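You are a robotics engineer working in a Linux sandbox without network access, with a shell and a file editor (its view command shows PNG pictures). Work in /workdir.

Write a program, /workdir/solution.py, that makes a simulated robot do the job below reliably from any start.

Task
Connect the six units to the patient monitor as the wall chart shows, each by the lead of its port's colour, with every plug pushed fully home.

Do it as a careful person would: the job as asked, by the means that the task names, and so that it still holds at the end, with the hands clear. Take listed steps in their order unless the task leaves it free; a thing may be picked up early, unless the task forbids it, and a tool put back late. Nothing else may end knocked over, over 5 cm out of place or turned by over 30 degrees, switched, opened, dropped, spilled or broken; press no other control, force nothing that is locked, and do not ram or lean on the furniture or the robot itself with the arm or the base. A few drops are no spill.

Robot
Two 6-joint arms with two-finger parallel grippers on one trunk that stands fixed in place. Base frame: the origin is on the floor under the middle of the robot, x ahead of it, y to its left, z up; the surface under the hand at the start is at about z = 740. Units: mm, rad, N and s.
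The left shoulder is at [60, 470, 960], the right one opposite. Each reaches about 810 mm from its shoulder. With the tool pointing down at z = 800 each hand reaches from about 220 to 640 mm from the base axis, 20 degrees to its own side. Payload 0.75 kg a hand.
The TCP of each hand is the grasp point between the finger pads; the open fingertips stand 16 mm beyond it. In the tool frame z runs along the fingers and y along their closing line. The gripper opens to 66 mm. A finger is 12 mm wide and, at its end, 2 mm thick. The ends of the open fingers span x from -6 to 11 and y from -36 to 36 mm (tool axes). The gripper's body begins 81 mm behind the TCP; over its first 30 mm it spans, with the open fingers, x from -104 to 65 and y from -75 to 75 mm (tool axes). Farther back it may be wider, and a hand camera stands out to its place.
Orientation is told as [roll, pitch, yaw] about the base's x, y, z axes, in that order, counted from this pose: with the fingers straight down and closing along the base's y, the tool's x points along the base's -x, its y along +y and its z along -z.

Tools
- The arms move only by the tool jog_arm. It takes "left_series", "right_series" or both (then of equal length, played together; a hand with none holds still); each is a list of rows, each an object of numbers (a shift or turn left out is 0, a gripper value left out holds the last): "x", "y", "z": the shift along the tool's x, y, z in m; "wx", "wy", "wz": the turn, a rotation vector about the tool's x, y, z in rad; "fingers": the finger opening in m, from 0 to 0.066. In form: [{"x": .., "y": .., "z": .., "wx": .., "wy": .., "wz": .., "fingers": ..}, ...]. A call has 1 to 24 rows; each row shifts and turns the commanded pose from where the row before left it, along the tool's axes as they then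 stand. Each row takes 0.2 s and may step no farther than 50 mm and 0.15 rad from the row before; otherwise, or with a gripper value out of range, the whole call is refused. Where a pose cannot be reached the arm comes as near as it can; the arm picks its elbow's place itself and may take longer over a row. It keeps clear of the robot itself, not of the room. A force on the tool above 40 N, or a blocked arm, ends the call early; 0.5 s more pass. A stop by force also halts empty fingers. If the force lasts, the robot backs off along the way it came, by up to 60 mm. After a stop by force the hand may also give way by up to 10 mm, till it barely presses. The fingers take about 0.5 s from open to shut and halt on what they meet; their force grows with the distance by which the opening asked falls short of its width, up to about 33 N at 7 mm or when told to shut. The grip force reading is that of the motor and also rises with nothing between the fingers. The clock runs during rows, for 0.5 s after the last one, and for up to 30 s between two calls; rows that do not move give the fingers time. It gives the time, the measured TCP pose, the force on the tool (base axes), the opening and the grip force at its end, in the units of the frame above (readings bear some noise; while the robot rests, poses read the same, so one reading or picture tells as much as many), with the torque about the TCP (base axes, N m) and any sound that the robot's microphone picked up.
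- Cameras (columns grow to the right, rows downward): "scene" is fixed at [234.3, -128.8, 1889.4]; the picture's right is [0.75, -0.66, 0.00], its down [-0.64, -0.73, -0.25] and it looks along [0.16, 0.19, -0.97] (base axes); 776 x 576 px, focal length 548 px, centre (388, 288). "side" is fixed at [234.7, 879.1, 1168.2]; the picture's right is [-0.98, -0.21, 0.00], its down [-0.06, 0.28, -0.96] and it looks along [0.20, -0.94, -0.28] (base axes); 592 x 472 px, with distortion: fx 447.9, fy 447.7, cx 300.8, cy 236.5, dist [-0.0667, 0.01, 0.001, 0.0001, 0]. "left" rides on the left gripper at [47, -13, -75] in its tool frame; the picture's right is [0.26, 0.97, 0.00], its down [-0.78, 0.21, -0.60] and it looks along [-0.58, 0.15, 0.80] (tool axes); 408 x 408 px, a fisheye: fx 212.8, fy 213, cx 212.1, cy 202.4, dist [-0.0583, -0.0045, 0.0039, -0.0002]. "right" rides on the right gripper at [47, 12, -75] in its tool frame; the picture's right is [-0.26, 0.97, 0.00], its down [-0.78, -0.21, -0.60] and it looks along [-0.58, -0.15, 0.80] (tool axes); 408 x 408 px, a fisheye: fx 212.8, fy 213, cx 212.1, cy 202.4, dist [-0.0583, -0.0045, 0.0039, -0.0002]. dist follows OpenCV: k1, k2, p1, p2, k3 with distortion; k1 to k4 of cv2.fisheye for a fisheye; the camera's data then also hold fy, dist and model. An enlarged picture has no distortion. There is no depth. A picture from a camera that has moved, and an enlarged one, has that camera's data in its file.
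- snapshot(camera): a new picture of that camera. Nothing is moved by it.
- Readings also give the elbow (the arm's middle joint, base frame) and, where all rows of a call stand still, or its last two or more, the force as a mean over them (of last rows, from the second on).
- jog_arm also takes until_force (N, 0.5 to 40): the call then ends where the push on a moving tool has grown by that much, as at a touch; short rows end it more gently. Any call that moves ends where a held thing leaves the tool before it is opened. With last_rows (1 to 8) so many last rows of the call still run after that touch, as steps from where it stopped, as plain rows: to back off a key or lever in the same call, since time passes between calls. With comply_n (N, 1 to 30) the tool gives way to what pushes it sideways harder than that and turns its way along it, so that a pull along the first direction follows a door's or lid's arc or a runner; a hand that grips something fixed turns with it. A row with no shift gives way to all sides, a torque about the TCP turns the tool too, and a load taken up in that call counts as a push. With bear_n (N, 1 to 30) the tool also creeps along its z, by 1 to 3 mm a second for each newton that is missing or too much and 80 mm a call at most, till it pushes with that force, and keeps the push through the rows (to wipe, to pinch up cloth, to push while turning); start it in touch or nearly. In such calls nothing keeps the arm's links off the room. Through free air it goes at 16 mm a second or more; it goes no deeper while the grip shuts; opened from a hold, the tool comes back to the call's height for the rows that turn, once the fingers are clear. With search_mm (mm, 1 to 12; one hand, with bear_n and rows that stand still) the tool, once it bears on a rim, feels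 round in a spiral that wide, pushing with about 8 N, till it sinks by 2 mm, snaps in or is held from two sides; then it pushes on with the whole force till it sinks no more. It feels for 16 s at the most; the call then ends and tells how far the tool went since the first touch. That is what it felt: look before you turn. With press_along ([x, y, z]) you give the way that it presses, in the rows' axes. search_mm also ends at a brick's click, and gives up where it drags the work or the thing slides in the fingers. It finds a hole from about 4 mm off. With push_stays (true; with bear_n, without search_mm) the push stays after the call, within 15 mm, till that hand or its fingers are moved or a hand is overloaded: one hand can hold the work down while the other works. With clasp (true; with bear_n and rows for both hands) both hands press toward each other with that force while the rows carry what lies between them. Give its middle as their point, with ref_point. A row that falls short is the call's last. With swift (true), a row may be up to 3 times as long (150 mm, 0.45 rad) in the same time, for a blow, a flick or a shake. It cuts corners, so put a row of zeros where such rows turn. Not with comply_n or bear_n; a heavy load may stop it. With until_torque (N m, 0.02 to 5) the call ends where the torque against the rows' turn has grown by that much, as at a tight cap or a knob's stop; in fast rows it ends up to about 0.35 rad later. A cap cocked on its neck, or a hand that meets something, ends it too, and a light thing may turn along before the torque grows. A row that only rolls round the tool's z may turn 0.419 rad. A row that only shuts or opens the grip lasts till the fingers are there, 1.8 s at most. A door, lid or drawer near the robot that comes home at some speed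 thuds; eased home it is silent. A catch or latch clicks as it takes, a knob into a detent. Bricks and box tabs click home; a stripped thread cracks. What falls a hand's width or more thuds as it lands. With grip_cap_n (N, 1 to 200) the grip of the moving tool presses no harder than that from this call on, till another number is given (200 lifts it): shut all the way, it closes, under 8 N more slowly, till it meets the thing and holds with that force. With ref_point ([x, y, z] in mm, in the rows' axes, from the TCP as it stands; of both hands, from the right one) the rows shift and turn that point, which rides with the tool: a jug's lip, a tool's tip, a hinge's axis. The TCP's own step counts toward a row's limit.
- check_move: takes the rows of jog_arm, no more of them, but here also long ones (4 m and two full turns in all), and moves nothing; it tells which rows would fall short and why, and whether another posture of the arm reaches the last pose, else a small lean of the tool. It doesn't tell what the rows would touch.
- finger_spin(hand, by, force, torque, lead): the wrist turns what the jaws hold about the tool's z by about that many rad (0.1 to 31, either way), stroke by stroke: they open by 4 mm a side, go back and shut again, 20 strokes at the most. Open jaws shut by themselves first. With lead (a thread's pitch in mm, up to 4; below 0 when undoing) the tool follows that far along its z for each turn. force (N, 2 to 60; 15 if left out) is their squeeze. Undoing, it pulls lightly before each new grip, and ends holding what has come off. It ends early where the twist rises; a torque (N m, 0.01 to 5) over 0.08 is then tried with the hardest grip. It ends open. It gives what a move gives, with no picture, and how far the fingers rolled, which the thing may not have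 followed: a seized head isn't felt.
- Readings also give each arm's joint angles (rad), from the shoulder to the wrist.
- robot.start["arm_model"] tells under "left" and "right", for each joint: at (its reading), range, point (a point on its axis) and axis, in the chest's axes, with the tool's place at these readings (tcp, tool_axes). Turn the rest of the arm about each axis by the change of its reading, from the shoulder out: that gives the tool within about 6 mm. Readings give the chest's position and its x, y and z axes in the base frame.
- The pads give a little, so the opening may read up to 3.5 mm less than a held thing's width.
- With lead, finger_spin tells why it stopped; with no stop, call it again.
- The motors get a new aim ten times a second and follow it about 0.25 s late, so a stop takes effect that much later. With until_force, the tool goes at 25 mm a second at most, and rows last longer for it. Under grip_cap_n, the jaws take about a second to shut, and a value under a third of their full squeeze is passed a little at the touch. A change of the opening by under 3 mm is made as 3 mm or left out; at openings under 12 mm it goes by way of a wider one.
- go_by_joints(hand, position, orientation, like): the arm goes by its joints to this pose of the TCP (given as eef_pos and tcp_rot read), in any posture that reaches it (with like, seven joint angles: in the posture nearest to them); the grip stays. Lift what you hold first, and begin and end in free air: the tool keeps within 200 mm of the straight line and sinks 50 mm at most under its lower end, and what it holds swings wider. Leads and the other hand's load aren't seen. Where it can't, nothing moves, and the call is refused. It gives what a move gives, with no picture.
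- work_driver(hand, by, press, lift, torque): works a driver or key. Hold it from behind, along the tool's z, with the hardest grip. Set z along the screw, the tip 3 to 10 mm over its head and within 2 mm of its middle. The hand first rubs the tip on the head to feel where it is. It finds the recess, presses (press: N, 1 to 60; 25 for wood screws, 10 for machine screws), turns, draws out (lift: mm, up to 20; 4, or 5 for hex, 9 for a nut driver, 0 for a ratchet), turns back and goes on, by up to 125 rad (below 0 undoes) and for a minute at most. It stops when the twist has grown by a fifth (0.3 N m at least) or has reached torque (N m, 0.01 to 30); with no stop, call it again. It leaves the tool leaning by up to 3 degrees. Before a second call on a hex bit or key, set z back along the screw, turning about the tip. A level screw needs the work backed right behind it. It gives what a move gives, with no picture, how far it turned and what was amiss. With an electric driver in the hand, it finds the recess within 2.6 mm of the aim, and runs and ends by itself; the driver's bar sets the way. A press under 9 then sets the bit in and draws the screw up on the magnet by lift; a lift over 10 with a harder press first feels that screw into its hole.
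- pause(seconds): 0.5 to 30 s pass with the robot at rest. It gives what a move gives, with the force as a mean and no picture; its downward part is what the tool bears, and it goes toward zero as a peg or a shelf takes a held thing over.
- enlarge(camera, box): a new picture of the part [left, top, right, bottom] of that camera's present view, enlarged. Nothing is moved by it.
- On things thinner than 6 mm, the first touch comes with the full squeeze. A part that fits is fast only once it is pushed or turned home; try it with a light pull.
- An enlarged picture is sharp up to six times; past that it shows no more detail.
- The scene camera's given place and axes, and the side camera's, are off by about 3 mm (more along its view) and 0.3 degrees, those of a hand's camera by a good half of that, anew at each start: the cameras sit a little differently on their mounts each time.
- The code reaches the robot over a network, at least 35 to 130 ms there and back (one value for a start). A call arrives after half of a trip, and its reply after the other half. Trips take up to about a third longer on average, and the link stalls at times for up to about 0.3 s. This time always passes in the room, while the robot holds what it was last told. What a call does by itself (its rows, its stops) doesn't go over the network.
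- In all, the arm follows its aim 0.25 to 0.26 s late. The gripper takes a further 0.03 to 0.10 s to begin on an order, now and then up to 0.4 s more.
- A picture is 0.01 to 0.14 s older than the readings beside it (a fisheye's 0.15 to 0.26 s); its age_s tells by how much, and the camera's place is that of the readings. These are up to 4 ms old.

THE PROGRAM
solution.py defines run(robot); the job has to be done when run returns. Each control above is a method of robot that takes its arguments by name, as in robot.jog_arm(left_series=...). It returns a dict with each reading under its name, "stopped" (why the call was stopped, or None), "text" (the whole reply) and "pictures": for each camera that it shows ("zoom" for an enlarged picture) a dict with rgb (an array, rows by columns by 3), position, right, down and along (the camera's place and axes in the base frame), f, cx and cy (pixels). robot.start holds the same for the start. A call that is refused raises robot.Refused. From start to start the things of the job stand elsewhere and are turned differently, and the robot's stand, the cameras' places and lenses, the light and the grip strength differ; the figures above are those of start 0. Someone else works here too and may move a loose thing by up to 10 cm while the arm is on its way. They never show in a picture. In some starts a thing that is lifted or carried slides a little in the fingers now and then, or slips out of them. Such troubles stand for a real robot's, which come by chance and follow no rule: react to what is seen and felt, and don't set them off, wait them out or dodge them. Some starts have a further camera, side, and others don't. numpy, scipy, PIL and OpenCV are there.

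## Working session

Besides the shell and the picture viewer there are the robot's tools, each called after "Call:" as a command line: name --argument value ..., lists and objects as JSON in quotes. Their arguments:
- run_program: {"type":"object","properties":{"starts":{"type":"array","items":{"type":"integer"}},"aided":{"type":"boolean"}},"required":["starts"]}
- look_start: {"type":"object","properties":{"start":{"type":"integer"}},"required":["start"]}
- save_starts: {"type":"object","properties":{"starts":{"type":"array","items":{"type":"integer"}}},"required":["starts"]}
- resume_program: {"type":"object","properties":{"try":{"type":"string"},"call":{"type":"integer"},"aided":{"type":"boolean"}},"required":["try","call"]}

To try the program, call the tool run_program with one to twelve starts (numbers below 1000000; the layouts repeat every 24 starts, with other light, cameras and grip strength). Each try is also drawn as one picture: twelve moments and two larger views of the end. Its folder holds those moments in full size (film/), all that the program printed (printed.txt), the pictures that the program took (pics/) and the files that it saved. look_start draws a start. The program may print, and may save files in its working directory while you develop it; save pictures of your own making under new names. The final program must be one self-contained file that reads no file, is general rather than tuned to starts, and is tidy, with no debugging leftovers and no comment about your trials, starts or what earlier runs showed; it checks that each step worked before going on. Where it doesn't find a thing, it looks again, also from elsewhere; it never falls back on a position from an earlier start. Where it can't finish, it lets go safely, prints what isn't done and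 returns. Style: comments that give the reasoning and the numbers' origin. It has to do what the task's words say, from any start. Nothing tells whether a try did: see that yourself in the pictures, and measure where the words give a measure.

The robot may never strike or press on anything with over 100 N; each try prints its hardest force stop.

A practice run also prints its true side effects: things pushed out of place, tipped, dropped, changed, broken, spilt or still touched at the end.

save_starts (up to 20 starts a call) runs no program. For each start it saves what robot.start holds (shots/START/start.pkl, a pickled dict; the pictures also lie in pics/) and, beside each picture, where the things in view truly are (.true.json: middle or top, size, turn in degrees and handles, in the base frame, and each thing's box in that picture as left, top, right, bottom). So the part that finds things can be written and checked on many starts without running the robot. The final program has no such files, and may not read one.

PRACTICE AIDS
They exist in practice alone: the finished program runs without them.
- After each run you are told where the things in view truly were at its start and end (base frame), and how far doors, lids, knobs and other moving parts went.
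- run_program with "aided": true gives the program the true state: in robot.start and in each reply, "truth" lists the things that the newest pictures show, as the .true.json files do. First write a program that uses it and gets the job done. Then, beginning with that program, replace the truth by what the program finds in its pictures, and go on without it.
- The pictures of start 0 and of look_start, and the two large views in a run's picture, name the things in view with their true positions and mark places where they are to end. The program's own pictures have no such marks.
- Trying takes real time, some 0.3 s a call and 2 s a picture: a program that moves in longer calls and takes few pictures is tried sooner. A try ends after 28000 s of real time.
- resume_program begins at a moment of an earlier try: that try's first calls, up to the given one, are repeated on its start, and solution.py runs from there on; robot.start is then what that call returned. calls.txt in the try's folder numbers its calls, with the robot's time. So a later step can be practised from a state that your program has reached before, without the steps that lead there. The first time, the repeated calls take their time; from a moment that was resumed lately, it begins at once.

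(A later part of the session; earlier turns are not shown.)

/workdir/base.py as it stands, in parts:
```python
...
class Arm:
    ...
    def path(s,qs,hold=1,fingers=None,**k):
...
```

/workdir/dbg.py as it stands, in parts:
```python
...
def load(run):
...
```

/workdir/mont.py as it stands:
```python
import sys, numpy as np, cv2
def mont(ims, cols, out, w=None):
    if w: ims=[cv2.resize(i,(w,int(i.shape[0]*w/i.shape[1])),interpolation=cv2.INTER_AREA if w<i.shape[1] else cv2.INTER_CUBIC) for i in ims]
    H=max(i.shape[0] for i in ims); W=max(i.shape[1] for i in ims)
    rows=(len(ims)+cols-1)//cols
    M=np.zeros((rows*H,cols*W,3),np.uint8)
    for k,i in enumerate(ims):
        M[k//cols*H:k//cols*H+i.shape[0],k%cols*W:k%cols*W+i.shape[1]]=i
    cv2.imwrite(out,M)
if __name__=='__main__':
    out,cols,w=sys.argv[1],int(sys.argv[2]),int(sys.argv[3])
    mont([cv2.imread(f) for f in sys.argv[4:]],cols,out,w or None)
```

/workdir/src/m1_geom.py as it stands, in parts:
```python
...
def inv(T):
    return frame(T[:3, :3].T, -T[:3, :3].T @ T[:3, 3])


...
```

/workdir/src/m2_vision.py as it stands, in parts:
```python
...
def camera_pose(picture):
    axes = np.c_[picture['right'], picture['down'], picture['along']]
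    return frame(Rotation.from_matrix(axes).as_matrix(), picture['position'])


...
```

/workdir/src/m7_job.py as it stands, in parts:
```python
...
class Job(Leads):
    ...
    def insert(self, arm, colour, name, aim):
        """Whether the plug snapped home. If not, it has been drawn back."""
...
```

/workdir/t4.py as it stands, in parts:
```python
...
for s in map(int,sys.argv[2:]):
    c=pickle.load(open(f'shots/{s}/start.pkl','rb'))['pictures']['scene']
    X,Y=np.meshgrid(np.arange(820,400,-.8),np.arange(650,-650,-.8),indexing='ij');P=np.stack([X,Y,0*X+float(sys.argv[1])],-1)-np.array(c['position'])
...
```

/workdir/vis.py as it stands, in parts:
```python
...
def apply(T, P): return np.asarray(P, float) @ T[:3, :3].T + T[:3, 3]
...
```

```bash
cd /workdir && ls runs | tail -20 && ls runs/030_start1 | head -80 | tr '\n' ' ' && grep -v "gap\|saved" runs/030_start1/notes.txt | cut -c1-170 | head -150
```

```text
022_start0
023_start0
024_start0
025_start0
026_start0
027_start1
027_start10
027_start11
027_start12
027_start2
027_start3
027_start4
027_start5
027_start6
027_start7
027_start8
027_start9
028_start7
029_start1
030_start1
calls.txt film film.png log.pkl notes.txt pics printed.txt solution.py state_1008.key state_1008.pkl state_1018.key state_1018.pkl state_1027.key state_1027.pkl state_1036.key state_1036.pkl state_1045.key state_1045.pkl state_1059.key state_1059.pkl state_1077.key state_1077.pkl state_1093.key state_1093.pkl state_1113.key state_1113.pkl state_1137.key state_1137.pkl state_1161.key state_1161.pkl state_1177.key state_1177.pkl state_124.key state_124.pkl state_140.key state_140.pkl state_157.key state_157.pkl state_181.key state_181.pkl state_197.key state_197.pkl state_211.key state_211.pkl state_249.key state_249.pkl state_269.key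 state_269.pkl state_288.key state_288.pkl state_307.key state_307.pkl state_326.key state_326.pkl state_340.key state_340.pkl state_356.key state_356.pkl state_372.key state_372.pkl state_388.key state_388.pkl state_404.key state_404.pkl state_420.key state_420.pkl state_439.key state_439.pkl state_450.key state_450.pkl state_461.key state_461.pkl state_472.key state_472.pkl state_483.key state_483.pkl state_494.key state_494.pkl state_504.key state_504.pkl 59    push 6 3 [-0.7  1.9 -1.7 -0.1  0.6  0.5] [-10.  -3.   3.] 1.00 29.9
60    push 6 3 [ 3.   2.5 -1.8 -0.2  0.4  0.3] [-11.  -2.   2.] 1.00 29.9
61    push 6 3 [ 6.6  1.4 -1.6 -0.2  0.5  0.2] [-10.  -2.   2.] 1.00 29.9
62    push 6 3 [10.2  1.6 -1.6 -0.2  0.5  0.3] [-11.  -3.   3.] 1.00 29.9
63    push 6 3 [12.4  2.1 -2.5 -0.   0.7  0.3] [-12.  -2.   4.] 1.00 29.9
64    push 2.5 7 [12.5  3.7 -2.6 -0.   0.7  0.8] [-14.  -1.   2.] 1.00 29.9
64 backed black [12.53  3.73 -2.56]
71    push 6 3 [ 3.  -0.   0.6  0.1  0.3  0. ] [-7. -5.  4.] 1.00 29.9
72    push 6 3 [ 4.1  3.4 -2.2 -0.1  0.7  0.9] [-12.  -6.   4.] 1.00 29.9
73    push 2.5 7 [ 4.4  4.3 -2.2  0.1  0.7  0.9] [-11.  -3.   2.] 1.00 30.1
73 backed green [ 4.41  4.29 -2.18]
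80    push 6 3 [-3.1  4.4 -1.2  0.2  0.1  0.5] [-10.  -6.   5.] 1.00 29.9
81    push 2.5 7 [-3.   4.5 -1.1  0.2  0.1  0.6] [-11.  -1.   2.] 1.00 29.9
81 backed orange [-3.03  4.47 -1.14]
90    push 6 3 [ 3.  -0.5  0.2 -0.1  0.2 -0.1] [-7.  3.  4.] 1.00 29.9
91    push 6 3 [ 9.6  0.1  0.8  0.1  0.1 -0.2] [-7.  5.  3.] 1.00 29.9
92    push 6 3 [16.2  0.   0.2 -0.   0.  -0.3] [-7.  3.  3.] 1.00 29.9
93    push 6 3 [22.4 -0.5  0.8  0.   0.1 -0.4] [-8.  4.  3.] 1.00 29.9
94    push 6 3 [28.3  0.1  0.7  0.   0.1 -0.3] [-7.  4.  4.] 1.00 29.9
95    push 6 3 [34.7 -0.1  0.7 -0.  -0.  -0.4] [-8.  4.  3.] 1.00 29.9
96    push 6 3 [41.1 -0.   0.5  0.1  0.1 -0.4] [-8.  5.  3.] 1.00 29.9
97    push 6 3 [47.5 -0.3  0.3  0.   0.1 -0.3] [-8.  4.  4.] 1.00 29.9
98    push 6 3 [51.5 -2.  -1.5  0.1  0.3 -0.8] [-10.   3.   3.] 1.00 29.9
99    push 6 3 [51.9 -3.9 -3.5  0.5  0.7 -1.5] [-14.   4.   4.] 1.00 29.9
100    push 2.5 7 [52.1 -4.7 -4.   0.6  0.7 -1.4] [-10.  -1.   1.] 1.00 29.9
100 backed blue [52.13 -4.66 -4.01]
107    push 6 3 [ 3.5 -1.  -0.1 -0.4  0.3  0.2] [-7.  3.  3.] 1.00 29.9
108    push 6 3 [10.  -0.3  0.7 -0.2  0.2  0.1] [-8.  3.  3.] 1.00 29.9
109    push 6 3 [16.6  0.1 -0.1  0.1  0.   0.1] [-9.  4.  3.] 1.00 29.9
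110    push 6 3 [22.7 -0.6  0.2 -0.   0.1 -0. ] [-9.  3.  3.] 1.00 29.9
111    push 6 3 [28.8  0.5  0.6 -0.   0.1  0.1] [-9.  3.  3.] 1.00 29.9
112    push 6 3 [31.6 -2.4 -2.5  0.4  0.4 -0.6] [-13.   4.   4.] 1.00 29.9
113    push 6 3 [31.9 -3.8 -4.2  0.5  0.6 -1. ] [-15.   4.   4.] 1.00 29.9
114    push 2.5 7 [31.9 -4.2 -4.2  0.3  0.7 -0.8] [-12.   0.   3.] 1.00 29.9
114 backed yellow [31.87 -4.2  -4.17]
121    push 6 3 [-1.5  0.6 -4.2 -0.3  1.2  0.3] [-12.  -0.   4.] 1.00 29.9
122    push 2.5 7 [-1.4  0.9 -4.4 -0.3  1.1  0.3] [-13.   1.   5.] 1.00 29.9
122 backed red [-1.36  0.89 -4.35]
127   fits orange [(115, '0.98', [343, 2, 745, 0, -1, -91]), (125, '0.96', [389, 1, 747, -1, -1, -91])]
127 ROUND orange orange [343.   2. 745.  -0.  -1. -91.] left [  1.   0.  12.   0. -20.   0.] [ 289. -107.  748.    0.    0.  -52.]
129   fits orange [(83, '0.98', [343, 0, 746, 0, -1, -90]), (48, '0.65', [394, -6, 745, 0, 0, 179]), (64, '0.79', [388, 1, 747, 0, 0, 90])]
129 standoff 83 [ 1.38 -0.81  0.97  0.74  0.03  0.5 ]
131 near 79 1.00 [ 0.26  0.08  0.05 -0.46 -0.08 -0.04] [342.58   0.08 746.56   0.06  -0.51 -90.38]
133 grip at [-0.2   0.18  0.44  0.07  0.15 -0.38]
134 shut 17.7 33.2
145   fits orange [(125, '0.98', [385, -5, 747, -1, 0, -20]), (21, '0.17', [397, -6, 745, 0, 0, 9])]
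146   fits orange [(78, '0.99', [293, -104, 746, 0, -1, -58])]
146 WAY orange orange [ 293. -104.  746.    0.   -1.  -58.] right tilt 45 [ 1.26  0.83  1.32 -0.57  1.57  2.45]
148   fits orange [(74, '0.95', [293, -105, 746, 0, 0, -57]), (14, '0.16', [281, -84, 745, 0, 0, 119])]
148 standoff 74 [ 1.37 -0.35  0.11  0.34  0.35  1.22]
150 near 64 1.00 [-1.22  0.34  0.99 -0.52  1.52 -0.48] [ 292.86 -103.1   747.57   -0.09    2.51  -57.42]
152 grip at [-1.45  0.74  1.76  0.36  0.05 -0.1 ]
153 shut 17.2 33.0
156 in hand 22 1.00 [ 1.24  0.37  1.08  0.46 -1.53 -0.21]
157 port 96 1.00 [-1.76 -0.3   1.21 -0.01  0.01  0.09]
163 skew -0.4
164    push 4 2 [ 4.3 -1.7 -0.2 -0.4 -0.  -0.1] [-4. -5.  2.] 1.00 17.9
165    push 4 2 [ 9.6 -1.7 -0.4 -0.3  0.1 -0.3] [-6. -6.  2.] 1.00 17.9
166    push 4 2 [11.5 -0.2 -1.2 -0.2  0.1 -0. ] [-8. -7.  3.] 1.00 17.9
167    push 4 2 [11.8  0.1 -2.1 -0.2  0.2 -0.1] [-11.  -8.   5.] 1.00 17.9
168    push 1.5 5 [11.8  0.2 -2.3  0.   0.3 -0.2] [-10.  -5.   5.] 1.00 17.7
169    push 1.5 8 [12.3 -0.1 -2.1 -0.   0.2 -0.3] [-13.  -5.   5.] 1.00 17.7
170    push 1.5 11 [17.4 -2.2 -1.4 -0.1  0.  -0.1] [-10.  -1.   0.] 1.00 17.7
171    push 4 11 [19.2  0.1 -1.4 -0.1 -0.   0.2] [-19.  -9.   3.] 1.00 17.9
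172    push 4 11 [19.5 -0.  -2.2 -0.2  0.3 -0.1] [-22. -14.   8.] 1.00 18.2
173    push 1.5 14 [20.6 -0.  -2.5 -0.   0.2 -0.3] [-16.  -1.   0.] 1.00 16.8
174    push 1.5 17 [20.8  0.  -2.5 -0.1  0.2 -0.2] [-20.  -6.   2.] 1.00 16.8
175    push 1.5 20 [23.8  0.1 -1.9 -0.   0.2  0. ] [-20.  -4.   0.] 0.93 16.8
176    push 2 20 [27.5 -0.2 -1.2 -0.2  0.1 -0.1] [-18.  -6.  -0.] 0.93 16.8
177    push 2 20 [30.7  0.1 -1.8 -0.   0.1 -0.1] [-20.  -4.   1.] 0.93 16.8 heard: snap
178    push 1.5 20 [30.8  0.2 -2.6 -0.1  0.1 -0. ] [-26. -10.   3.] 0.93 16.8
178 HOME orange orange 20 [30.8  0.2 -2.6]
184   fits orange [(121, '0.95', [391, -3, 746, 0, 2, 51])]
184 ROUND orange monitor [391.  -3. 746.  -0.   2.  51.] right [  1.   0.  12.   0. -20.   0.] [329. -71. 748.   0.   0.  38.]
186   fits orange [(80, '0.94', [390, -4, 747, -1, 1, 51])]
186 standoff 80 [-1.02  0.35  0.77 -0.32 -0.93 -0.52]
188 near 79 1.00 [-0.71  0.    1.25 -0.33  3.91 -0.18] [389.27  -4.32 748.39  -1.37   6.12  50.37]
190 grip at [ 0.16 -2.31  0.51 -0.11 -0.16 -0.09]
191 shut 16.8 33.7
200   fits orange [(126, '0.98', [334, -65, 748, 5, 1, 65])]
200 WAY orange monitor [334. -65. 748.   5.   1.  65.] right tilt 45 [ 0.91  0.44  2.12 -0.69 -0.24  0.52]
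202   fits orange [(72, '0.96', [335, -65, 747, 5, 2, 64]), (29, '0.24', [341, -52, 747, 1, 0, 55])]
202 standoff 72 [ 0.45 -0.17 -0.57 -0.32  0.57 -0.67]
204 near 66 1.00 [-1.87  0.19  1.37  0.83  2.06 -0.37] [333.35 -66.82 749.44   7.     5.05  64.06]
205 grip at [ 0.2  -0.21 -0.33 -0.19  0.02  0.24]
206 shut 16.8 32.4
210 in hand 24 1.00 [ 0.68  0.2  -0.24 -0.05 -0.44  0.25]
211 port 121 1.00 [-0.02 -0.06  0.66 -0.05  0.01  0.11]
217 skew 0.0
218    push 4 2 [ 6.2 -0.8  0.5 -0.1 -0.2  0. ] [-2. -5.  2.] 1.00 16.8
219    push 4 2 [10.7 -0.7  0.2 -0.1 -0.3  0.1] [-4. -8.  3.] 1.00 16.8
220    push 4 2 [12.2 -0.7  0.1 -0.  -0.3 -0.1] [ -7. -13.   5.] 1.00 16.8
221    push 1.5 5 [13.  -0.6  0.2 -0.3 -0.3  0.1] [-8. -9.  4.] 1.00 16.8
222    push 1.5 8 [18.3 -0.4  0.1 -0.2 -0.1  0.2] [-8. -7.  2.] 1.00 16.8
223    push 4 8 [19.6 -0.3  0.  -0.1  0.  -0.1] [-13. -13.   5.] 1.00 16.8
224    push 1.5 11 [20.2  0.1  0.  -0.   0.1 -0.2] [-16. -14.   5.] 1.00 16.8
225    push 1.5 14 [30.2 -2.8  0.2 -0.7 -0.3  0.1] [-14.  -6.   3.] 0.99 16.8
226    push 2 14 [37.4 -4.1 -0.5 -1.2 -0.3  0.4] [-15. -11.   3.] 1.00 17.0
227    push 2 14 [44.3 -4.2 -0.8 -1.6 -0.1  0.7] [-17. -13.   4.] 1.00 17.5
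228    push 2 14 [51.7 -4.5 -1.2 -1.6 -0.1  0.6] [-17. -12.   4.] 1.00 17.7
229    push 2 14 [58.7 -4.9 -1.9 -1.9  0.   0.9] [-17. -12.   3.] 1.00 17.7
230    push 2 14 [66.1 -5.6 -2.3 -2.   0.1  1. ] [-16. -13.   2.] 1.00 17.9
231    push 2 14 [74.5 -5.7 -2.7 -2.1  0.1  1. ] [-17. -13.   3.] 1.00 18.2
232    push 2 14 [81.4 -5.3 -2.8 -2.6  0.1  1.5] [-17. -14.   3.] 1.00 18.2
233    push 2 14 [82.8 -3.7 -3.2 -2.4  0.2  1.3] [-25. -22.   7.] 1.00 18.2
234    push 1.5 17 [82.7 -3.7 -3.2 -2.4  0.2  1.3] [-25. -20.   6.] 0.82 18.2
235    push 1.5 20 [83.2 -0.4 -3.  -2.  -0.   1.7] [-26. -16.   5.] 0.70 17.7
236    push 1.5 23 [83.2  2.5 -3.  -1.4  0.   1.8] [-24. -18.   2.] 0.60 17.5
237    push 1.5 26 [83.6  4.5 -2.7 -1.2 -0.1  1.8] [-26. -24.  -3.] 0.53 17.5
237 FAILED orange monitor 29 [83.6  4.5 -2.7]
242 in hand 18 0.75 [ 0.28  0.15 -0.66 -0.1   0.45 -0.01]
243 port 11 0.09 [ 0.46 -4.21 -0.    0.    0.    0.03]
243 TROUBLE the orange port of the monitor was not seen
253   fits orange [(86, '0.97', [346, -65, 746, -1, 1, 38]), (29, '0.33', [354, -59, 746, -1, 0, 39])]
253 WAY orange monitor [346. -65. 746.  -1.   1.  38.] right tilt 45 [ 1.07  0.47  2.07 -2.    0.31  2.32]
255   fits orange [(74, '0.97', [347, -65, 746, -1, 3, 38]), (17, '0.22', [358, -56, 744, 0, -1, 41])]
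255 standoff 74 [ 1.76 -0.51 -0.62  0.02  2.46 -0.47]
257 near 65 1.00 [-2.54  0.38  2.69 -1.08  3.49 -0.56] [344.48 -65.96 749.18  -1.91   8.16  36.87]
258 grip at [ 0.43  0.33  0.62  0.05  0.04 -0.05]
259 shut 16.8 33.3
262 in hand 18 0.78 [ 0.44  0.1   0.19  0.05  0.18 -0.01]
263 port 11 0.09 [ 0.83 -4.16  0.   -0.    0.    0.04]
263 TROUBLE the orange port of the monitor was not seen
272   fits orange [(127, '0.98', [344, -67, 746, 0, 2, 36])]
272 WAY orange monitor [344. -67. 746.  -0.   2.  36.] right tilt 45 [ 1.08  0.47  2.07 -1.94  0.34  2.29]
274   fits orange [(117, '1.00', [344, -67, 748, -1, 7, 35])]
274 standoff 117 [-0.39  0.62  1.58 -1.03  4.77 -1.47]
276 near 66 1.00 [-0.41 -0.07  0.64 -0.68  0.62 -0.47] [343.35 -66.96 748.89  -2.16   7.96  34.14]
277 grip at [-0.88  0.21 -0.55 -0.12  0.03 -0.15]
278 shut 16.8 32.4
281 in hand 25 1.00 [ 0.27 -0.01  0.7   0.15  0.01  0.05]
282 port 11 0.09 [ 0.53 -4.15 -0.    0.    0.    0.03]
282 TROUBLE the orange port of the monitor was not seen
291   fits orange [(125, '0.97', [345, -66, 747, 0, 2, 34])]
291 WAY orange monitor [345. -66. 747.  -0.   2.  34.] right tilt 45 [ 1.1   0.47  2.05 -1.86  0.36  2.24]
293   fits orange [(74, '0.97', [346, -65, 746, -1, 4, 33]), (18, '0.24', [357, -58, 744, 0, 0, 36])]
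293 standoff 74 [ 1.62 -0.2  -0.75 -0.58  1.37 -1.29]
295 near 64 0.98 [-2.61  0.64  2.95 -0.89  3.39 -0.44] [343.21 -66.27 749.46  -2.04   8.25  32.46]
296 grip at [-0.9   0.29 -0.43 -0.08 -0.    0.14]
297 shut 16.8 33.1
300 in hand 20 0.80 [ 0.64  0.16  0.25  0.16  0.17 -0.03]
301 port 11 0.09 [ 0.57 -4.18 -0.    0.    0.    0.03]
301 TROUBLE the orange port of the monitor was not seen
310   fits orange [(126, '0.97', [343, -68, 747, -1, 2, 34]), (29, '0.22', [353, -62, 746, 0, 0, 34])]
310 WAY orange monitor [343. -68. 747.  -1.   2.  34.] right tilt 45 [ 1.1   0.47  2.06 -1.85  0.37  2.25]
312   fits orange [(74, '0.97', [345, -67, 746, -1, 4, 32]), (18, '0.24', [356, -61, 745, 0, 0, 36])]
312 standoff 74 [ 2.03 -0.3  -0.68 -0.3   1.49 -1.3 ]
314 near 65 1.00 [-2.36  0.48  2.52 -0.81  3.31 -0.48] [342.42 -68.46 749.28  -2.17   8.36  31.87]
315 grip at [-0.74  0.83 -0.08  0.18 -0.1  -0.27]
316 shut 16.8 33.1
```

```bash
cd /workdir && cat show.py replay.py plan_view.py; ls runs/030_start1/film; du -sh runs/030_start1/log.pkl; df -h /workdir | tail -1
```

```text
import sys,pickle,cv2,numpy as np
from mont import mont
def show(run,idx=None,cols=4,w=408,out='v/a.png',kind=None):
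    log=pickle.load(open(f'runs/{run}/log.pkl','rb'));ims=[]
    import re
    m=re.search(r'state_(\d+)',open(f'runs/{run}/printed.txt').read());base=int(m.group(1)) if m else 0
    if idx is not None:
        have=[i+base for i,(n,k,r) in enumerate(log) if i and r.get('pictures')];idx=[min(have,key=lambda h:abs(h-j)) for j in idx] if isinstance(idx,list) else idx
    for i,(n,k,r) in enumerate(log,base):
        if i==base or not isinstance(r,dict) or (idx is not None and i not in idx): continue
        for name,c in r.get('pictures',{}).items():
            if kind and name!=kind: continue
            im=c['rgb'][:,:,::-1]
            if k.get('camera') in('left','right'): im=im[::-1,::-1]
            im=cv2.resize(im,(w,w*im.shape[0]//im.shape[1]),interpolation=cv2.INTER_CUBIC);cv2.putText(im,str(i),(5,20),0,.7,(0,255,255),2);ims.append(im)
    mont(ims,cols,out)
if __name__=='__main__':
    show(sys.argv[1],eval(sys.argv[2]),int(sys.argv[3]),int(sys.argv[4]),kind=sys.argv[5] if len(sys.argv)>5 else None)
"""replay.py RUN [own]: runs solution.py (or the run's own) against the logged replies, in the run's folder"""
import sys,os,pickle
class Done(BaseException): pass
class Fake:
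    class Refused(Exception): pass
    def __init__(s,log): s.log=log;s.i=0;s.start=log[0][2]
    def __getattr__(s,n):
        def f(**k):
            s.i+=1
            if s.i>=len(s.log) or s.log[s.i][0]!=n: raise Done(s.i)
            return s.log[s.i][2]
        return f
def replay(run,own=False,hook=None,cwd=None):
    src=open(f'/workdir/runs/{run}/solution.py' if own else '/workdir/solution.py').read();g={'__name__':'sol'};exec(compile(src,'solution.py','exec'),g)
    log=pickle.load(open(f'/workdir/runs/{run}/log.pkl','rb'));g['Log'].save=lambda s:None
    os.chdir(cwd or f'/workdir/runs/{run}')
    if os.path.exists('notes.txt'): os.remove('notes.txt')
    if hook: hook(g)
    try: g['run'](Fake(log))
    except Done as e: print('log ends/differs at',e)
    os.chdir('/workdir');return g
if __name__=='__main__': replay(sys.argv[1],len(sys.argv)>2)
"""rectified plan of the scene camera at height z, with estimated devices: plan_view.py z start..."""
import sys,pickle,glob,cv2,numpy as np
from mont import mont
exec(open('solution.py').read())
def load(run,k=0):
    f=sorted(glob.glob(f'runs/{run}/state_*.pkl'),key=lambda s:int(s.split('_')[-1][:-4]))[k]
    class U(pickle.Unpickler):
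        def persistent_load(s,p): return globals()[p]
    return U(open(f,'rb')).load()
if __name__=='__main__':
    z=float(sys.argv[1]);ims=[]
    for run in sys.argv[2:]:
        B=load(run);c=pickle.load(open(f'runs/{run}/log.pkl','rb'))[0][2]['pictures']['scene']
        y,x=np.meshgrid(np.arange(650,-650,-1.),np.arange(800,150,-1.));P=np.stack([x,y,z+0*x],-1)
        X=apply(inv(camera_pose(c)),P);uv=(X[...,:2]/X[...,2:]*c['f']+[c['cx'],c['cy']]).astype(np.float32)
        im=cv2.remap(c['rgb'][:,:,::-1].copy(),uv,None,cv2.INTER_CUBIC)
        for n,T in B.devices.items():
            w=120 if n=='monitor' else 34
            p=apply(T,[[0,-w,0],[0,w,0],[110,w,0],[110,-w,0]]);cv2.polylines(im,[np.c_[650-p[:,1],800-p[:,0]].astype(np.int32)],True,(255,0,255),1)
        cv2.putText(im,run,(5,20),0,.7,(0,255,255),2);ims.append(cv2.resize(im,(1000,500),interpolation=cv2.INTER_AREA))
    mont(ims,2,'v/a.png')
00_0s.png
01_59s.png
02_103s.png
03_171s.png
04_245s.png
05_374s.png
06_519s.png
07_750s.png
08_882s.png
09_1087s.png
10_1273s.png
11_1550s.png
148M	runs/030_start1/log.pkl
/dev/vda        252G  2.6G   79G   4% /
```

```bash
cd /workdir && grep -v "gap\|saved" runs/030_start1/notes.txt | cut -c1-170 | awk '$1>=326 && $1<=660' | grep -v "standoff\|grip at\|near " | head -170
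```

```text
329   fits black [(93, '0.93', [380, -230, 748, -1, 0, -91]), (103, '0.82', [427, -239, 748, 0, 0, -101])]
329 WAY black black [ 380. -230.  748.   -1.    0.  -91.] right tilt 45 [ 0.87  0.79  1.39 -0.46  1.62  2.6 ]
331   fits black [(66, '0.85', [381, -230, 747, 0, 1, -92]), (25, '0.33', [381, -245, 746, 0, 0, -89]), (15, '0.18', [422, -241, 745, 1, 1, -97])]
336 shut 17.2 33.2
339 in hand 16 0.64 [-0.07 -0.08 -0.34  1.08  1.86 -0.05]
340 port 81 0.84 [ 2.8  -1.    1.09  0.    0.1   1.15]
346 skew -0.2
347    push 4 2 [ 0.4  0.2 -0.2 -0.1  0.  -0.2] [-13.  -5.   8.] 1.00 17.0
348    push 4 2 [ 0.5  0.2 -0.8  0.1  0.3 -0.3] [-16.  -7.   9.] 1.00 17.0
349    push 1.5 5 [ 0.7  0.3 -1.1  0.5  0.4 -0.4] [-16.  -3.   9.] 1.00 16.8
350    push 1.5 8 [ 0.8  0.2 -1.4  0.5  0.5 -0.5] [-18.  -3.   7.] 1.00 16.8
350 FAILED black black 8 [ 0.8  0.2 -1.4]
355 in hand 16 0.67 [-0.15 -0.   -0.7   0.33  0.54 -0.03]
356 port 68 0.71 [-0.76  0.05  0.21  0.    0.01 -0.21]
362 skew -0.4
363    push 4 2 [ 1.2  0.7 -0.3  0.2  0.2  0.1] [-10.  -3.   4.] 1.00 16.8
364    push 4 2 [ 1.3  0.6 -0.5  0.2  0.2  0. ] [-16.  -5.  10.] 1.00 16.8
365    push 1.5 5 [ 1.4  0.6 -0.6  0.1  0.2 -0.1] [-15.  -5.   8.] 1.00 16.8
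366    push 1.5 8 [ 1.4  0.6 -0.7 -0.2  0.2  0.2] [-18.  -5.   6.] 1.00 16.8
366 FAILED black black 8 [ 1.4  0.6 -0.7]
371 in hand 16 0.67 [-0.04 -0.   -0.19 -0.17  0.14  0.02]
372 port 80 0.83 [ 0.66  0.22 -0.12 -0.02  0.12  0.4 ]
378 skew -0.0
379    push 4 2 [ 0.7  1.  -0.8  0.1  0.2  0.1] [-11.  -3.   3.] 1.00 16.8
380    push 4 2 [ 1.   1.  -1.2  0.1  0.2  0. ] [-16.  -5.   9.] 1.00 16.8
381    push 1.5 5 [ 1.   0.9 -1.3  0.   0.2  0. ] [-14.  -4.   4.] 1.00 16.8
382    push 1.5 8 [ 0.7  1.  -1.1  0.2  0.3 -0.1] [-17.  -2.   6.] 1.00 16.8
382 FAILED black black 8 [ 0.7  1.  -1.1]
387 in hand 16 0.64 [-0.07 -0.   -0.32 -0.32  0.25  0.03]
388 port 69 0.72 [-0.32 -0.39  0.21  0.01  0.02 -0.47]
394 skew -0.5
395    push 4 2 [ 1.  -0.1 -0.3 -0.1  0.2  0.1] [-7. -4.  5.] 1.00 16.8
396    push 4 2 [ 1.4 -0.1 -1.3 -0.   0.6  0.1] [-17.  -6.   9.] 1.00 16.8
397    push 1.5 5 [ 1.7  0.2 -2.1  0.1  0.6 -0. ] [-14.  -3.   5.] 1.00 16.8
398    push 1.5 8 [ 1.7  0.2 -2.1  0.1  0.7 -0.1] [-16.  -3.   5.] 1.00 16.8
398 FAILED black black 8 [ 1.7  0.2 -2.1]
403 in hand 16 0.64 [-0.16  0.   -0.78 -0.28  0.6   0.02]
404 port 90 0.94 [ 0.03  0.44 -0.08  0.01  0.11  0.12]
410 skew -0.4
411    push 4 2 [ 1.7 -0.4 -0.5  0.2  0.2 -0.3] [-10.  -3.   6.] 1.00 16.8
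412    push 4 2 [ 1.9 -0.3 -1.1  0.3  0.4 -0.2] [-16.  -5.  10.] 1.00 16.8
413    push 1.5 5 [ 2.2 -0.3 -1.4  0.2  0.5  0.2] [-13.  -3.   8.] 1.00 16.8
414    push 1.5 8 [ 2.2 -0.3 -1.6 -0.   0.5  0.3] [-15.  -2.   3.] 1.00 16.8
414 FAILED black black 8 [ 2.2 -0.3 -1.6]
419 in hand 15 0.60 [-0.12  0.   -0.56 -0.21  0.43  0.02]
420 port 91 0.95 [ 0.49 -0.21 -0.28  0.02  0.1   0.08]
426 skew -0.3
427    push 4 2 [ 1.9 -1.   0.  -0.1 -0.   0. ] [-8. -3.  6.] 1.00 16.8
428    push 4 2 [ 1.9 -0.8 -0.5  0.1  0.2 -0.2] [-15.  -6.   8.] 1.00 16.8
429    push 1.5 5 [ 2.3 -1.  -1.4 -0.   0.5  0.1] [-13.  -3.   4.] 1.00 16.8
430    push 1.5 8 [ 2.2 -1.  -1.6  0.   0.6 -0. ] [-13.  -4.   4.] 1.00 16.8
430 FAILED black black 8 [ 2.2 -1.  -1.6]
433 TROUBLE the black plug did not go into the black
442   fits black [(70, '0.54', [307, -324, 747, 4, 0, -69])]
443   fits black [(99, '0.86', [452, -302, 749, 1, 1, -87]), (25, '0.22', [452, -258, 748, 0, -1, 88])]
444   fits black [(23, '0.28', [126, -479, 747, 0, 0, 152]), (18, '0.14', [229, -494, 747, 0, 0, -23]), (18, '0.15', [252, -497, 747, 0, 0, -23]), (20, '0.16', [275, -499
445   fits black [(19, '0.15', [228, -493, 747, 0, 0, -23]), (19, '0.15', [251, -496, 746, 0, 0, -23]), (17, '0.14', [287, -501, 746, 0, 0, -23])]
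446   fits black [(31, '0.37', [193, -478, 745, 0, -1, -6]), (16, '0.13', [228, -493, 747, 0, 0, -23]), (17, '0.14', [276, -499, 746, 0, 0, -23]), (23, '0.18', [251, -486
446 TROUBLE the black plug lies out of reach
453   fits black [(58, '0.65', [306, -324, 747, 1, 0, -68])]
454   fits black [(111, '0.97', [452, -302, 749, -1, 0, -87])]
455   fits black []
456   fits black [(18, '0.14', [248, -496, 747, 0, 0, -23]), (18, '0.14', [271, -499, 747, 0, 0, -23]), (33, '0.26', [221, -483, 746, 0, 0, 157])]
457   fits black [(17, '0.13', [249, -496, 747, 0, 0, -23]), (17, '0.13', [270, -498, 746, 0, 0, -23]), (29, '0.23', [221, -483, 746, 0, 0, 158])]
457 TROUBLE the black plug lies out of reach
464   fits black [(52, '0.58', [306, -324, 747, 1, 0, -68])]
465   fits black [(109, '0.96', [452, -302, 749, -1, 1, -87])]
466   fits black [(16, '0.13', [345, -508, 747, 0, 0, -20]), (20, '0.16', [297, -502, 747, 0, 0, -23]), (19, '0.15', [259, -497, 747, 0, 0, -23]), (23, '0.20', [221, -492
467   fits black [(18, '0.14', [296, -501, 746, 0, 0, -23]), (23, '0.31', [374, -513, 747, 0, 1, 175]), (20, '0.16', [235, -493, 747, 0, 0, -23]), (17, '0.13', [260, -497
468   fits black [(17, '0.14', [297, -501, 747, 0, 0, -23]), (17, '0.13', [259, -497, 747, 0, 0, -23]), (17, '0.14', [321, -504, 746, 0, 0, -22]), (17, '0.14', [345, -507
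468 TROUBLE the black plug lies out of reach
475   fits black [(56, '0.62', [306, -324, 747, 1, 0, -68])]
476   fits black [(110, '0.96', [452, -302, 749, 0, 1, -87])]
477   fits black [(19, '0.15', [347, -508, 747, 0, 0, -23]), (25, '0.22', [236, -493, 747, 0, 0, -23]), (22, '0.17', [273, -498, 747, 0, 0, -23]), (22, '0.18', [296, -501
478   fits black [(25, '0.30', [200, -478, 745, 0, 0, 154]), (20, '0.20', [400, -514, 747, 0, 0, -24]), (19, '0.15', [274, -498, 747, 0, 0, -23]), (19, '0.15', [237, -493
479   fits black [(31, '0.25', [319, -505, 747, 0, 0, -21]), (35, '0.31', [233, -493, 747, 0, 0, -23]), (34, '0.27', [281, -500, 747, 0, 0, -23]), (35, '0.28', [253, -486
479 TROUBLE the black plug lies out of reach
486   fits black [(58, '0.65', [306, -324, 748, 1, 0, -68])]
487   fits black [(111, '0.97', [452, -302, 749, 0, 1, -87])]
488   fits black []
489   fits black [(13, '0.14', [172, -521, 746, 0, 0, -78]), (18, '0.14', [292, -501, 746, 0, 0, -22]), (18, '0.14', [256, -496, 747, 0, 0, -23]), (28, '0.22', [229, -483
490   fits black [(18, '0.14', [293, -501, 747, 0, 0, -23]), (19, '0.15', [256, -496, 747, 0, 0, -23]), (16, '0.13', [318, -505, 747, 0, 0, -20]), (28, '0.22', [229, -484
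490 TROUBLE the black plug lies out of reach
497   fits black [(61, '0.86', [306, -324, 747, 1, 0, -68])]
498   fits black [(113, '0.98', [452, -302, 749, -1, 1, -87])]
498 WAY black monitor [ 306. -324.  747.    1.   -0.  -68.] right tilt 45 [ 0.97  0.43  2.15 -0.7   1.17  2.64]
500   fits black [(40, '0.53', [307, -328, 747, 2, 2, -65]), (18, '0.17', [314, -346, 746, -1, 1, -58])]
500 TROUBLE the black plug is no longer where it was
507   fits black [(60, '0.67', [306, -324, 747, 1, 0, -69])]
508   fits black [(107, '0.93', [452, -302, 749, 0, 1, -87])]
509   fits black []
510   fits black [(20, '0.22', [355, -509, 747, 0, 0, -23]), (20, '0.16', [228, -493, 747, 0, 0, -23]), (15, '0.12', [253, -497, 747, 0, 0, -20]), (17, '0.14', [291, -502
511   fits black [(26, '0.21', [325, -506, 747, 0, 0, -18]), (16, '0.13', [229, -494, 747, 0, 0, -21]), (23, '0.18', [265, -499, 747, 0, 0, -19]), (22, '0.18', [290, -502
511 TROUBLE the black plug lies out of reach
518   fits black [(58, '0.64', [305, -324, 747, 1, 0, -68])]
519   fits black [(108, '0.95', [451, -302, 749, -1, 1, -87])]
520   fits black [(18, '0.14', [291, -501, 746, 0, 0, -23]), (19, '0.15', [255, -496, 747, 0, 0, -23]), (28, '0.29', [228, -483, 746, 0, 0, 157]), (28, '0.29', [212, -481
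521   fits black [(14, '0.17', [314, -505, 747, 0, -1, -25]), (18, '0.14', [279, -500, 747, 0, 0, -23]), (18, '0.14', [242, -495, 747, 0, 0, -21]), (27, '0.28', [215, -48
522   fits black [(19, '0.15', [292, -501, 747, 0, 0, -23]), (21, '0.17', [232, -493, 747, 0, 0, -23]), (19, '0.15', [254, -496, 747, 0, 0, -23])]
522 TROUBLE the black plug lies out of reach
529   fits black [(54, '0.61', [306, -324, 747, 1, 0, -68])]
530   fits black [(108, '0.94', [452, -302, 749, 0, 1, -87])]
531   fits black []
532   fits black [(33, '0.45', [192, -479, 745, 0, -1, -6]), (17, '0.13', [294, -502, 746, 0, 0, -23]), (17, '0.13', [257, -497, 746, 0, 0, -23]), (20, '0.20', [230, -484
533   fits black [(21, '0.17', [329, -507, 747, 0, 0, -19]), (18, '0.14', [270, -499, 747, 0, 0, -20]), (19, '0.15', [295, -502, 747, 0, 0, -20]), (20, '0.16', [233, -494
533 TROUBLE the black plug lies out of reach
540   fits black [(63, '0.70', [305, -324, 747, 2, 0, -68])]
541   fits black [(111, '0.97', [451, -302, 749, -1, 1, -87])]
542   fits black [(36, '0.61', [168, -511, 747, 0, 0, 93]), (17, '0.14', [293, -501, 746, 0, 0, -23]), (19, '0.15', [258, -497, 747, 0, 0, -23]), (20, '0.18', [221, -492,
543   fits black [(18, '0.17', [320, -505, 747, 0, 0, -20]), (21, '0.17', [282, -500, 747, 0, 0, -23]), (24, '0.21', [232, -493, 747, 0, 0, -23]), (20, '0.16', [257, -487
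544   fits black [(20, '0.16', [293, -501, 747, 0, 0, -23]), (20, '0.16', [257, -497, 747, 0, 0, -23]), (22, '0.19', [221, -492, 747, 0, 0, -23]), (17, '0.14', [312, -505
544 TROUBLE the black plug lies out of reach
551   fits black [(60, '0.67', [306, -324, 747, 2, 0, -68])]
552   fits black [(109, '0.95', [452, -302, 749, -1, 1, -87])]
553   fits black []
554   fits black [(18, '0.14', [272, -498, 747, 0, 0, -23]), (18, '0.14', [235, -494, 747, 0, 0, -23]), (19, '0.15', [288, -500, 747, 0, 0, -23]), (29, '0.30', [210, -481
555   fits black [(17, '0.14', [271, -498, 746, 0, 0, -22]), (18, '0.14', [238, -494, 747, 0, 0, -23]), (30, '0.31', [211, -481, 746, 0, 0, 157]), (18, '0.14', [288, -500
555 TROUBLE the black plug lies out of reach
562   fits green [(125, '0.99', [302, -418, 747, -2, 1, -106])]
562 WAY green green [ 302. -418.  747.   -2.    1. -106.] right tilt 45 [ 0.59  0.43  2.14 -0.49  1.26  2.77]
565   fits green [(78, '0.99', [302, -418, 746, 0, -1, -106]), (12, '0.18', [345, -430, 747, 0, 0, -84])]
569 shut 16.8 32.5
573 in hand 21 1.00 [ 0.83  0.27  0.3   0.07 -0.75 -0.05]
574 port 91 0.95 [ 2.07 -2.35  1.35 -0.02  0.01  0.93]
580 skew -0.7
581    push 4 2 [ 3.  -0.5  0.6  0.1 -0.  -0.3] [-6. -4.  3.] 1.00 16.8
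582    push 4 2 [ 5.7  0.3  0.5  0.1 -0.  -0.3] [-10.  -6.   6.] 1.00 16.8
583    push 4 2 [ 7.9  0.4  0.5  0.1 -0.  -0.3] [-11.  -7.   7.] 1.00 16.8
584    push 4 2 [ 8.1  0.4  0.3  0.1  0.1 -0.2] [-15.  -8.  10.] 1.00 16.8
585    push 1.5 5 [ 8.5  0.7  0.2  0.1  0.1 -0. ] [-13.  -7.   7.] 1.00 16.8
586    push 1.5 8 [ 8.6  0.8  0.2  0.2 -0.  -0.2] [-18.  -7.   9.] 1.00 16.8
587    push 1.5 11 [ 9.3  0.5  0.   0.1  0.1 -0.2] [-19.  -7.   7.] 1.00 16.8
588    push 1.5 14 [ 9.6  0.6 -0.   0.1  0.  -0.2] [-23.  -7.   9.] 1.00 16.8
589    push 1.5 17 [ 9.7  0.5 -0.   0.1  0.  -0.1] [-25.  -6.   8.] 1.00 16.8
590    push 1.5 20 [11.7  0.6  0.1  0.1  0.1  0.1] [-25.  -4.   5.] 1.00 16.8
591    push 2 20 [14.3  0.8 -0.   0.2  0.1  0.1] [-24.  -4.   4.] 1.00 16.8 heard: snap
592    push 1.5 20 [14.4  0.9 -0.2  0.2  0.1  0.2] [-30. -10.   8.] 1.00 16.8
592 HOME green green 20 [14.4  0.9 -0.2]
599   fits green [(130, '0.98', [344, -402, 747, -2, -1, -94])]
599 WAY green monitor [ 344. -402.  747.   -2.   -1.  -94.] right tilt 45 [ 0.62  0.47  2.06 -0.61  1.25  2.66]
601   fits green [(79, '1.00', [344, -402, 747, 0, -1, -94])]
605 shut 16.8 32.7
609 in hand 21 1.00 [ 1.46  0.46  0.26  0.29 -0.42 -0.09]
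610 port 11 0.05 [-0.5  -0.81 -0.33  0.01  0.   -0.02]
610 TROUBLE the green port of the monitor was not seen
619   fits green [(86, '0.83', [256, -76, 745, 4, 1, -179])]
619 ROUND green monitor [ 256.  -76.  745.    4.    1. -179.] right [  1.   0.  12.   0. -20.   0.] [334. -32. 748.   0.   0.  83.]
622   fits green [(38, '0.46', [254, -74, 748, 2, 0, -178]), (18, '0.21', [240, -74, 744, 0, 0, -176])]
622 TROUBLE the green plug is no longer where it was
630   fits green [(75, '0.93', [255, -73, 747, 1, 0, -177])]
630 ROUND green monitor [ 255.  -73.  747.    1.   -0. -177.] right [  1.   0.  12.   0. -20.   0.] [334. -32. 748.   0.   0.  83.]
633   fits green [(40, '0.48', [252, -74, 748, 2, 0, -178])]
633 TROUBLE the green plug is no longer where it was
641   fits green [(97, '0.73', [255, -74, 748, 4, 1, -176])]
641 ROUND green monitor [ 255.  -74.  748.    4.    1. -176.] right [  1.   0.  12.   0. -20.   0.] [334. -32. 748.   0.   0.  83.]
644   fits green [(53, '0.62', [255, -75, 750, 2, 0, -178]), (19, '0.23', [242, -75, 747, -1, 0, -176])]
644 TROUBLE the green plug is no longer where it was
652   fits green [(61, '0.98', [256, -73, 746, 1, 0, -178])]
652 ROUND green monitor [ 256.  -73.  746.    1.   -0. -178.] right [  1.   0.  12.   0. -20.   0.] [334. -32. 748.   0.   0.  83.]
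655   fits green [(40, '0.47', [252, -74, 747, 2, 0, -178])]
655 TROUBLE the green plug is no longer where it was
```

```bash
cd /workdir && export OMP_NUM_THREADS=1 && python3 show.py 030_start1 "[339,340,351,442,497,500,622,633,644]" 3 440
```

```text
(no output)
```

View /workdir/v/a.png

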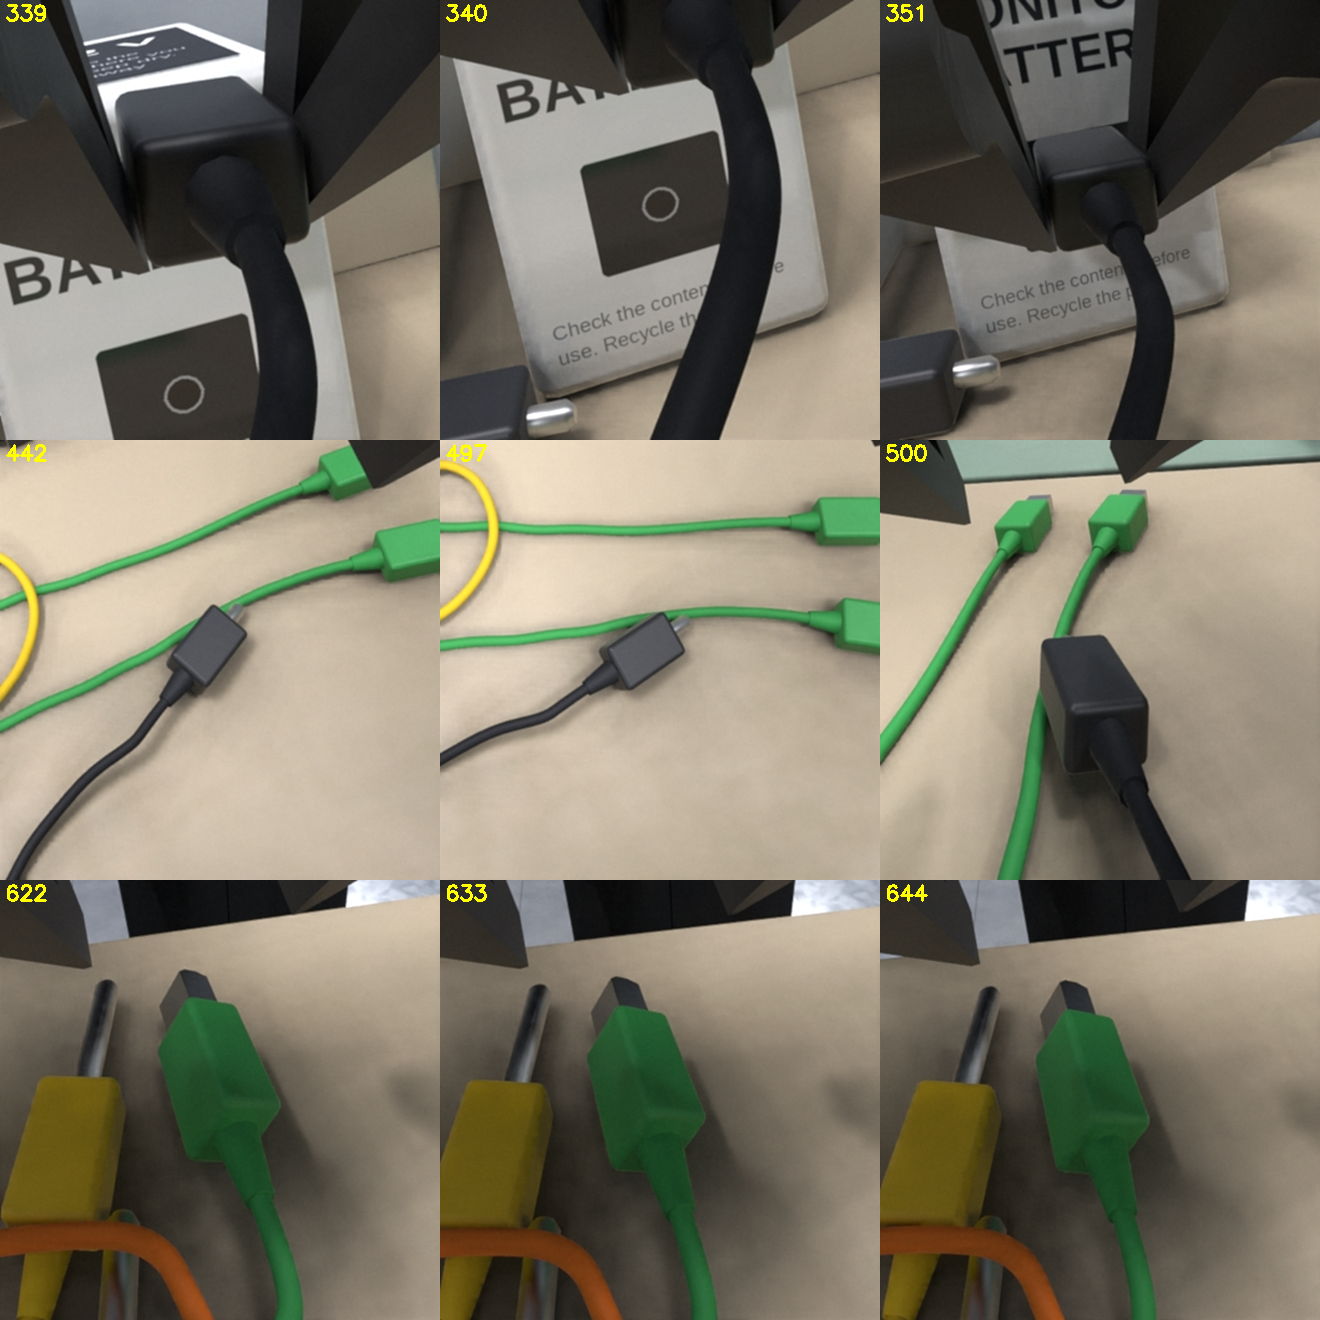

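```bash
cd /workdir && export OMP_NUM_THREADS=1
grep "push\|step\|tip" runs/025_start0/notes.txt | head -30; cat runs/025_start0/notes.txt | head -30; ls shots | tr '\n' ' '
cat > lay.py <<'E'
import sys,pickle,cv2,numpy as np
from mont import mont
sys.path.insert(0,'src')
from m2_vision import *
ims=[]
for s in sys.argv[1:]:
    c=pickle.load(open(f'shots/{s}/start.pkl','rb'))['pictures']['scene']
    y,x=np.meshgrid(np.arange(600,-600,-1.),np.arange(680,180,-1.));P=np.stack([x,y,745+0*x],-1)
    X=apply(inv(camera_pose(c)),P);uv=(X[...,:2]/X[...,2:]*c['f']+[c['cx'],c['cy']]).astype(np.float32)
    im=cv2.remap(c['rgb'][:,:,::-1].copy(),uv,None,cv2.INTER_CUBIC);cv2.putText(im,s,(5,30),0,1,(0,255,255),2);ims.append(cv2.resize(im,(780,325),interpolation=cv2.INTER_AREA))
mont(ims,2,'v/a.png')
E
python3 lay.py 0 1 2 3 4 5 6 7
```

```text
77 push 0 [ 1.6 -0.5 -1.  -0.1 -0.   0.1] F [-4. -8.  5.] 16.7
79 push 3 [ 2.8 -0.4 -0.9 -0.  -0.2  0.3] F [-4. -1.  2.] 16.7
81 push 6 [ 4.1 -0.4 -0.8 -0.   0.1  0. ] F [-13. -14.   4.] 16.7
83 push 9 [ 4.8 -0.5 -0.7  0.1  0.  -0.1] F [-11.  -4.   2.] 16.7
85 push 12 [ 5.7 -0.4 -0.9 -0.1  0.3  0.1] F [-21. -17.   4.] 16.7
87 push 15 [ 6.1 -0.5 -1.  -0.1  0.4  0.1] F [-21. -13.   3.] 16.7
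71 at [-21.1   1.5   1.9  -0.3   0.    0.4] F [ -6. -11.   4.] 16.7
72 at [-11.2  -2.9  -1.4   0.1   0.2  -0.3] F [ -5. -11.   3.] 16.7
73 at [-9.6  0.7 -0.4  0.2  0.2  0. ] F [ -6. -13.   3.] 16.7
74 at [-3.8 -0.5  0.8 -0.2 -0.  -0.1] F [ -6. -14.   3.] 16.7
75 at [-1.9  2.3 -0.7  0.1 -0.2  0.2] F [-4. -8.  3.] 16.7
75 saved
77 push 0 [ 1.6 -0.5 -1.  -0.1 -0.   0.1] F [-4. -8.  5.] 16.7
79 push 3 [ 2.8 -0.4 -0.9 -0.  -0.2  0.3] F [-4. -1.  2.] 16.7
81 push 6 [ 4.1 -0.4 -0.8 -0.   0.1  0. ] F [-13. -14.   4.] 16.7
83 push 9 [ 4.8 -0.5 -0.7  0.1  0.  -0.1] F [-11.  -4.   2.] 16.7
85 push 12 [ 5.7 -0.4 -0.9 -0.1  0.3  0.1] F [-21. -17.   4.] 16.7
87 push 15 [ 6.1 -0.5 -1.  -0.1  0.4  0.1] F [-21. -13.   3.] 16.7
0 1 10 11 12 13 14 15 16 17 18 19 2 20 21 22 23 3 4 5 6 7 8 9 
```

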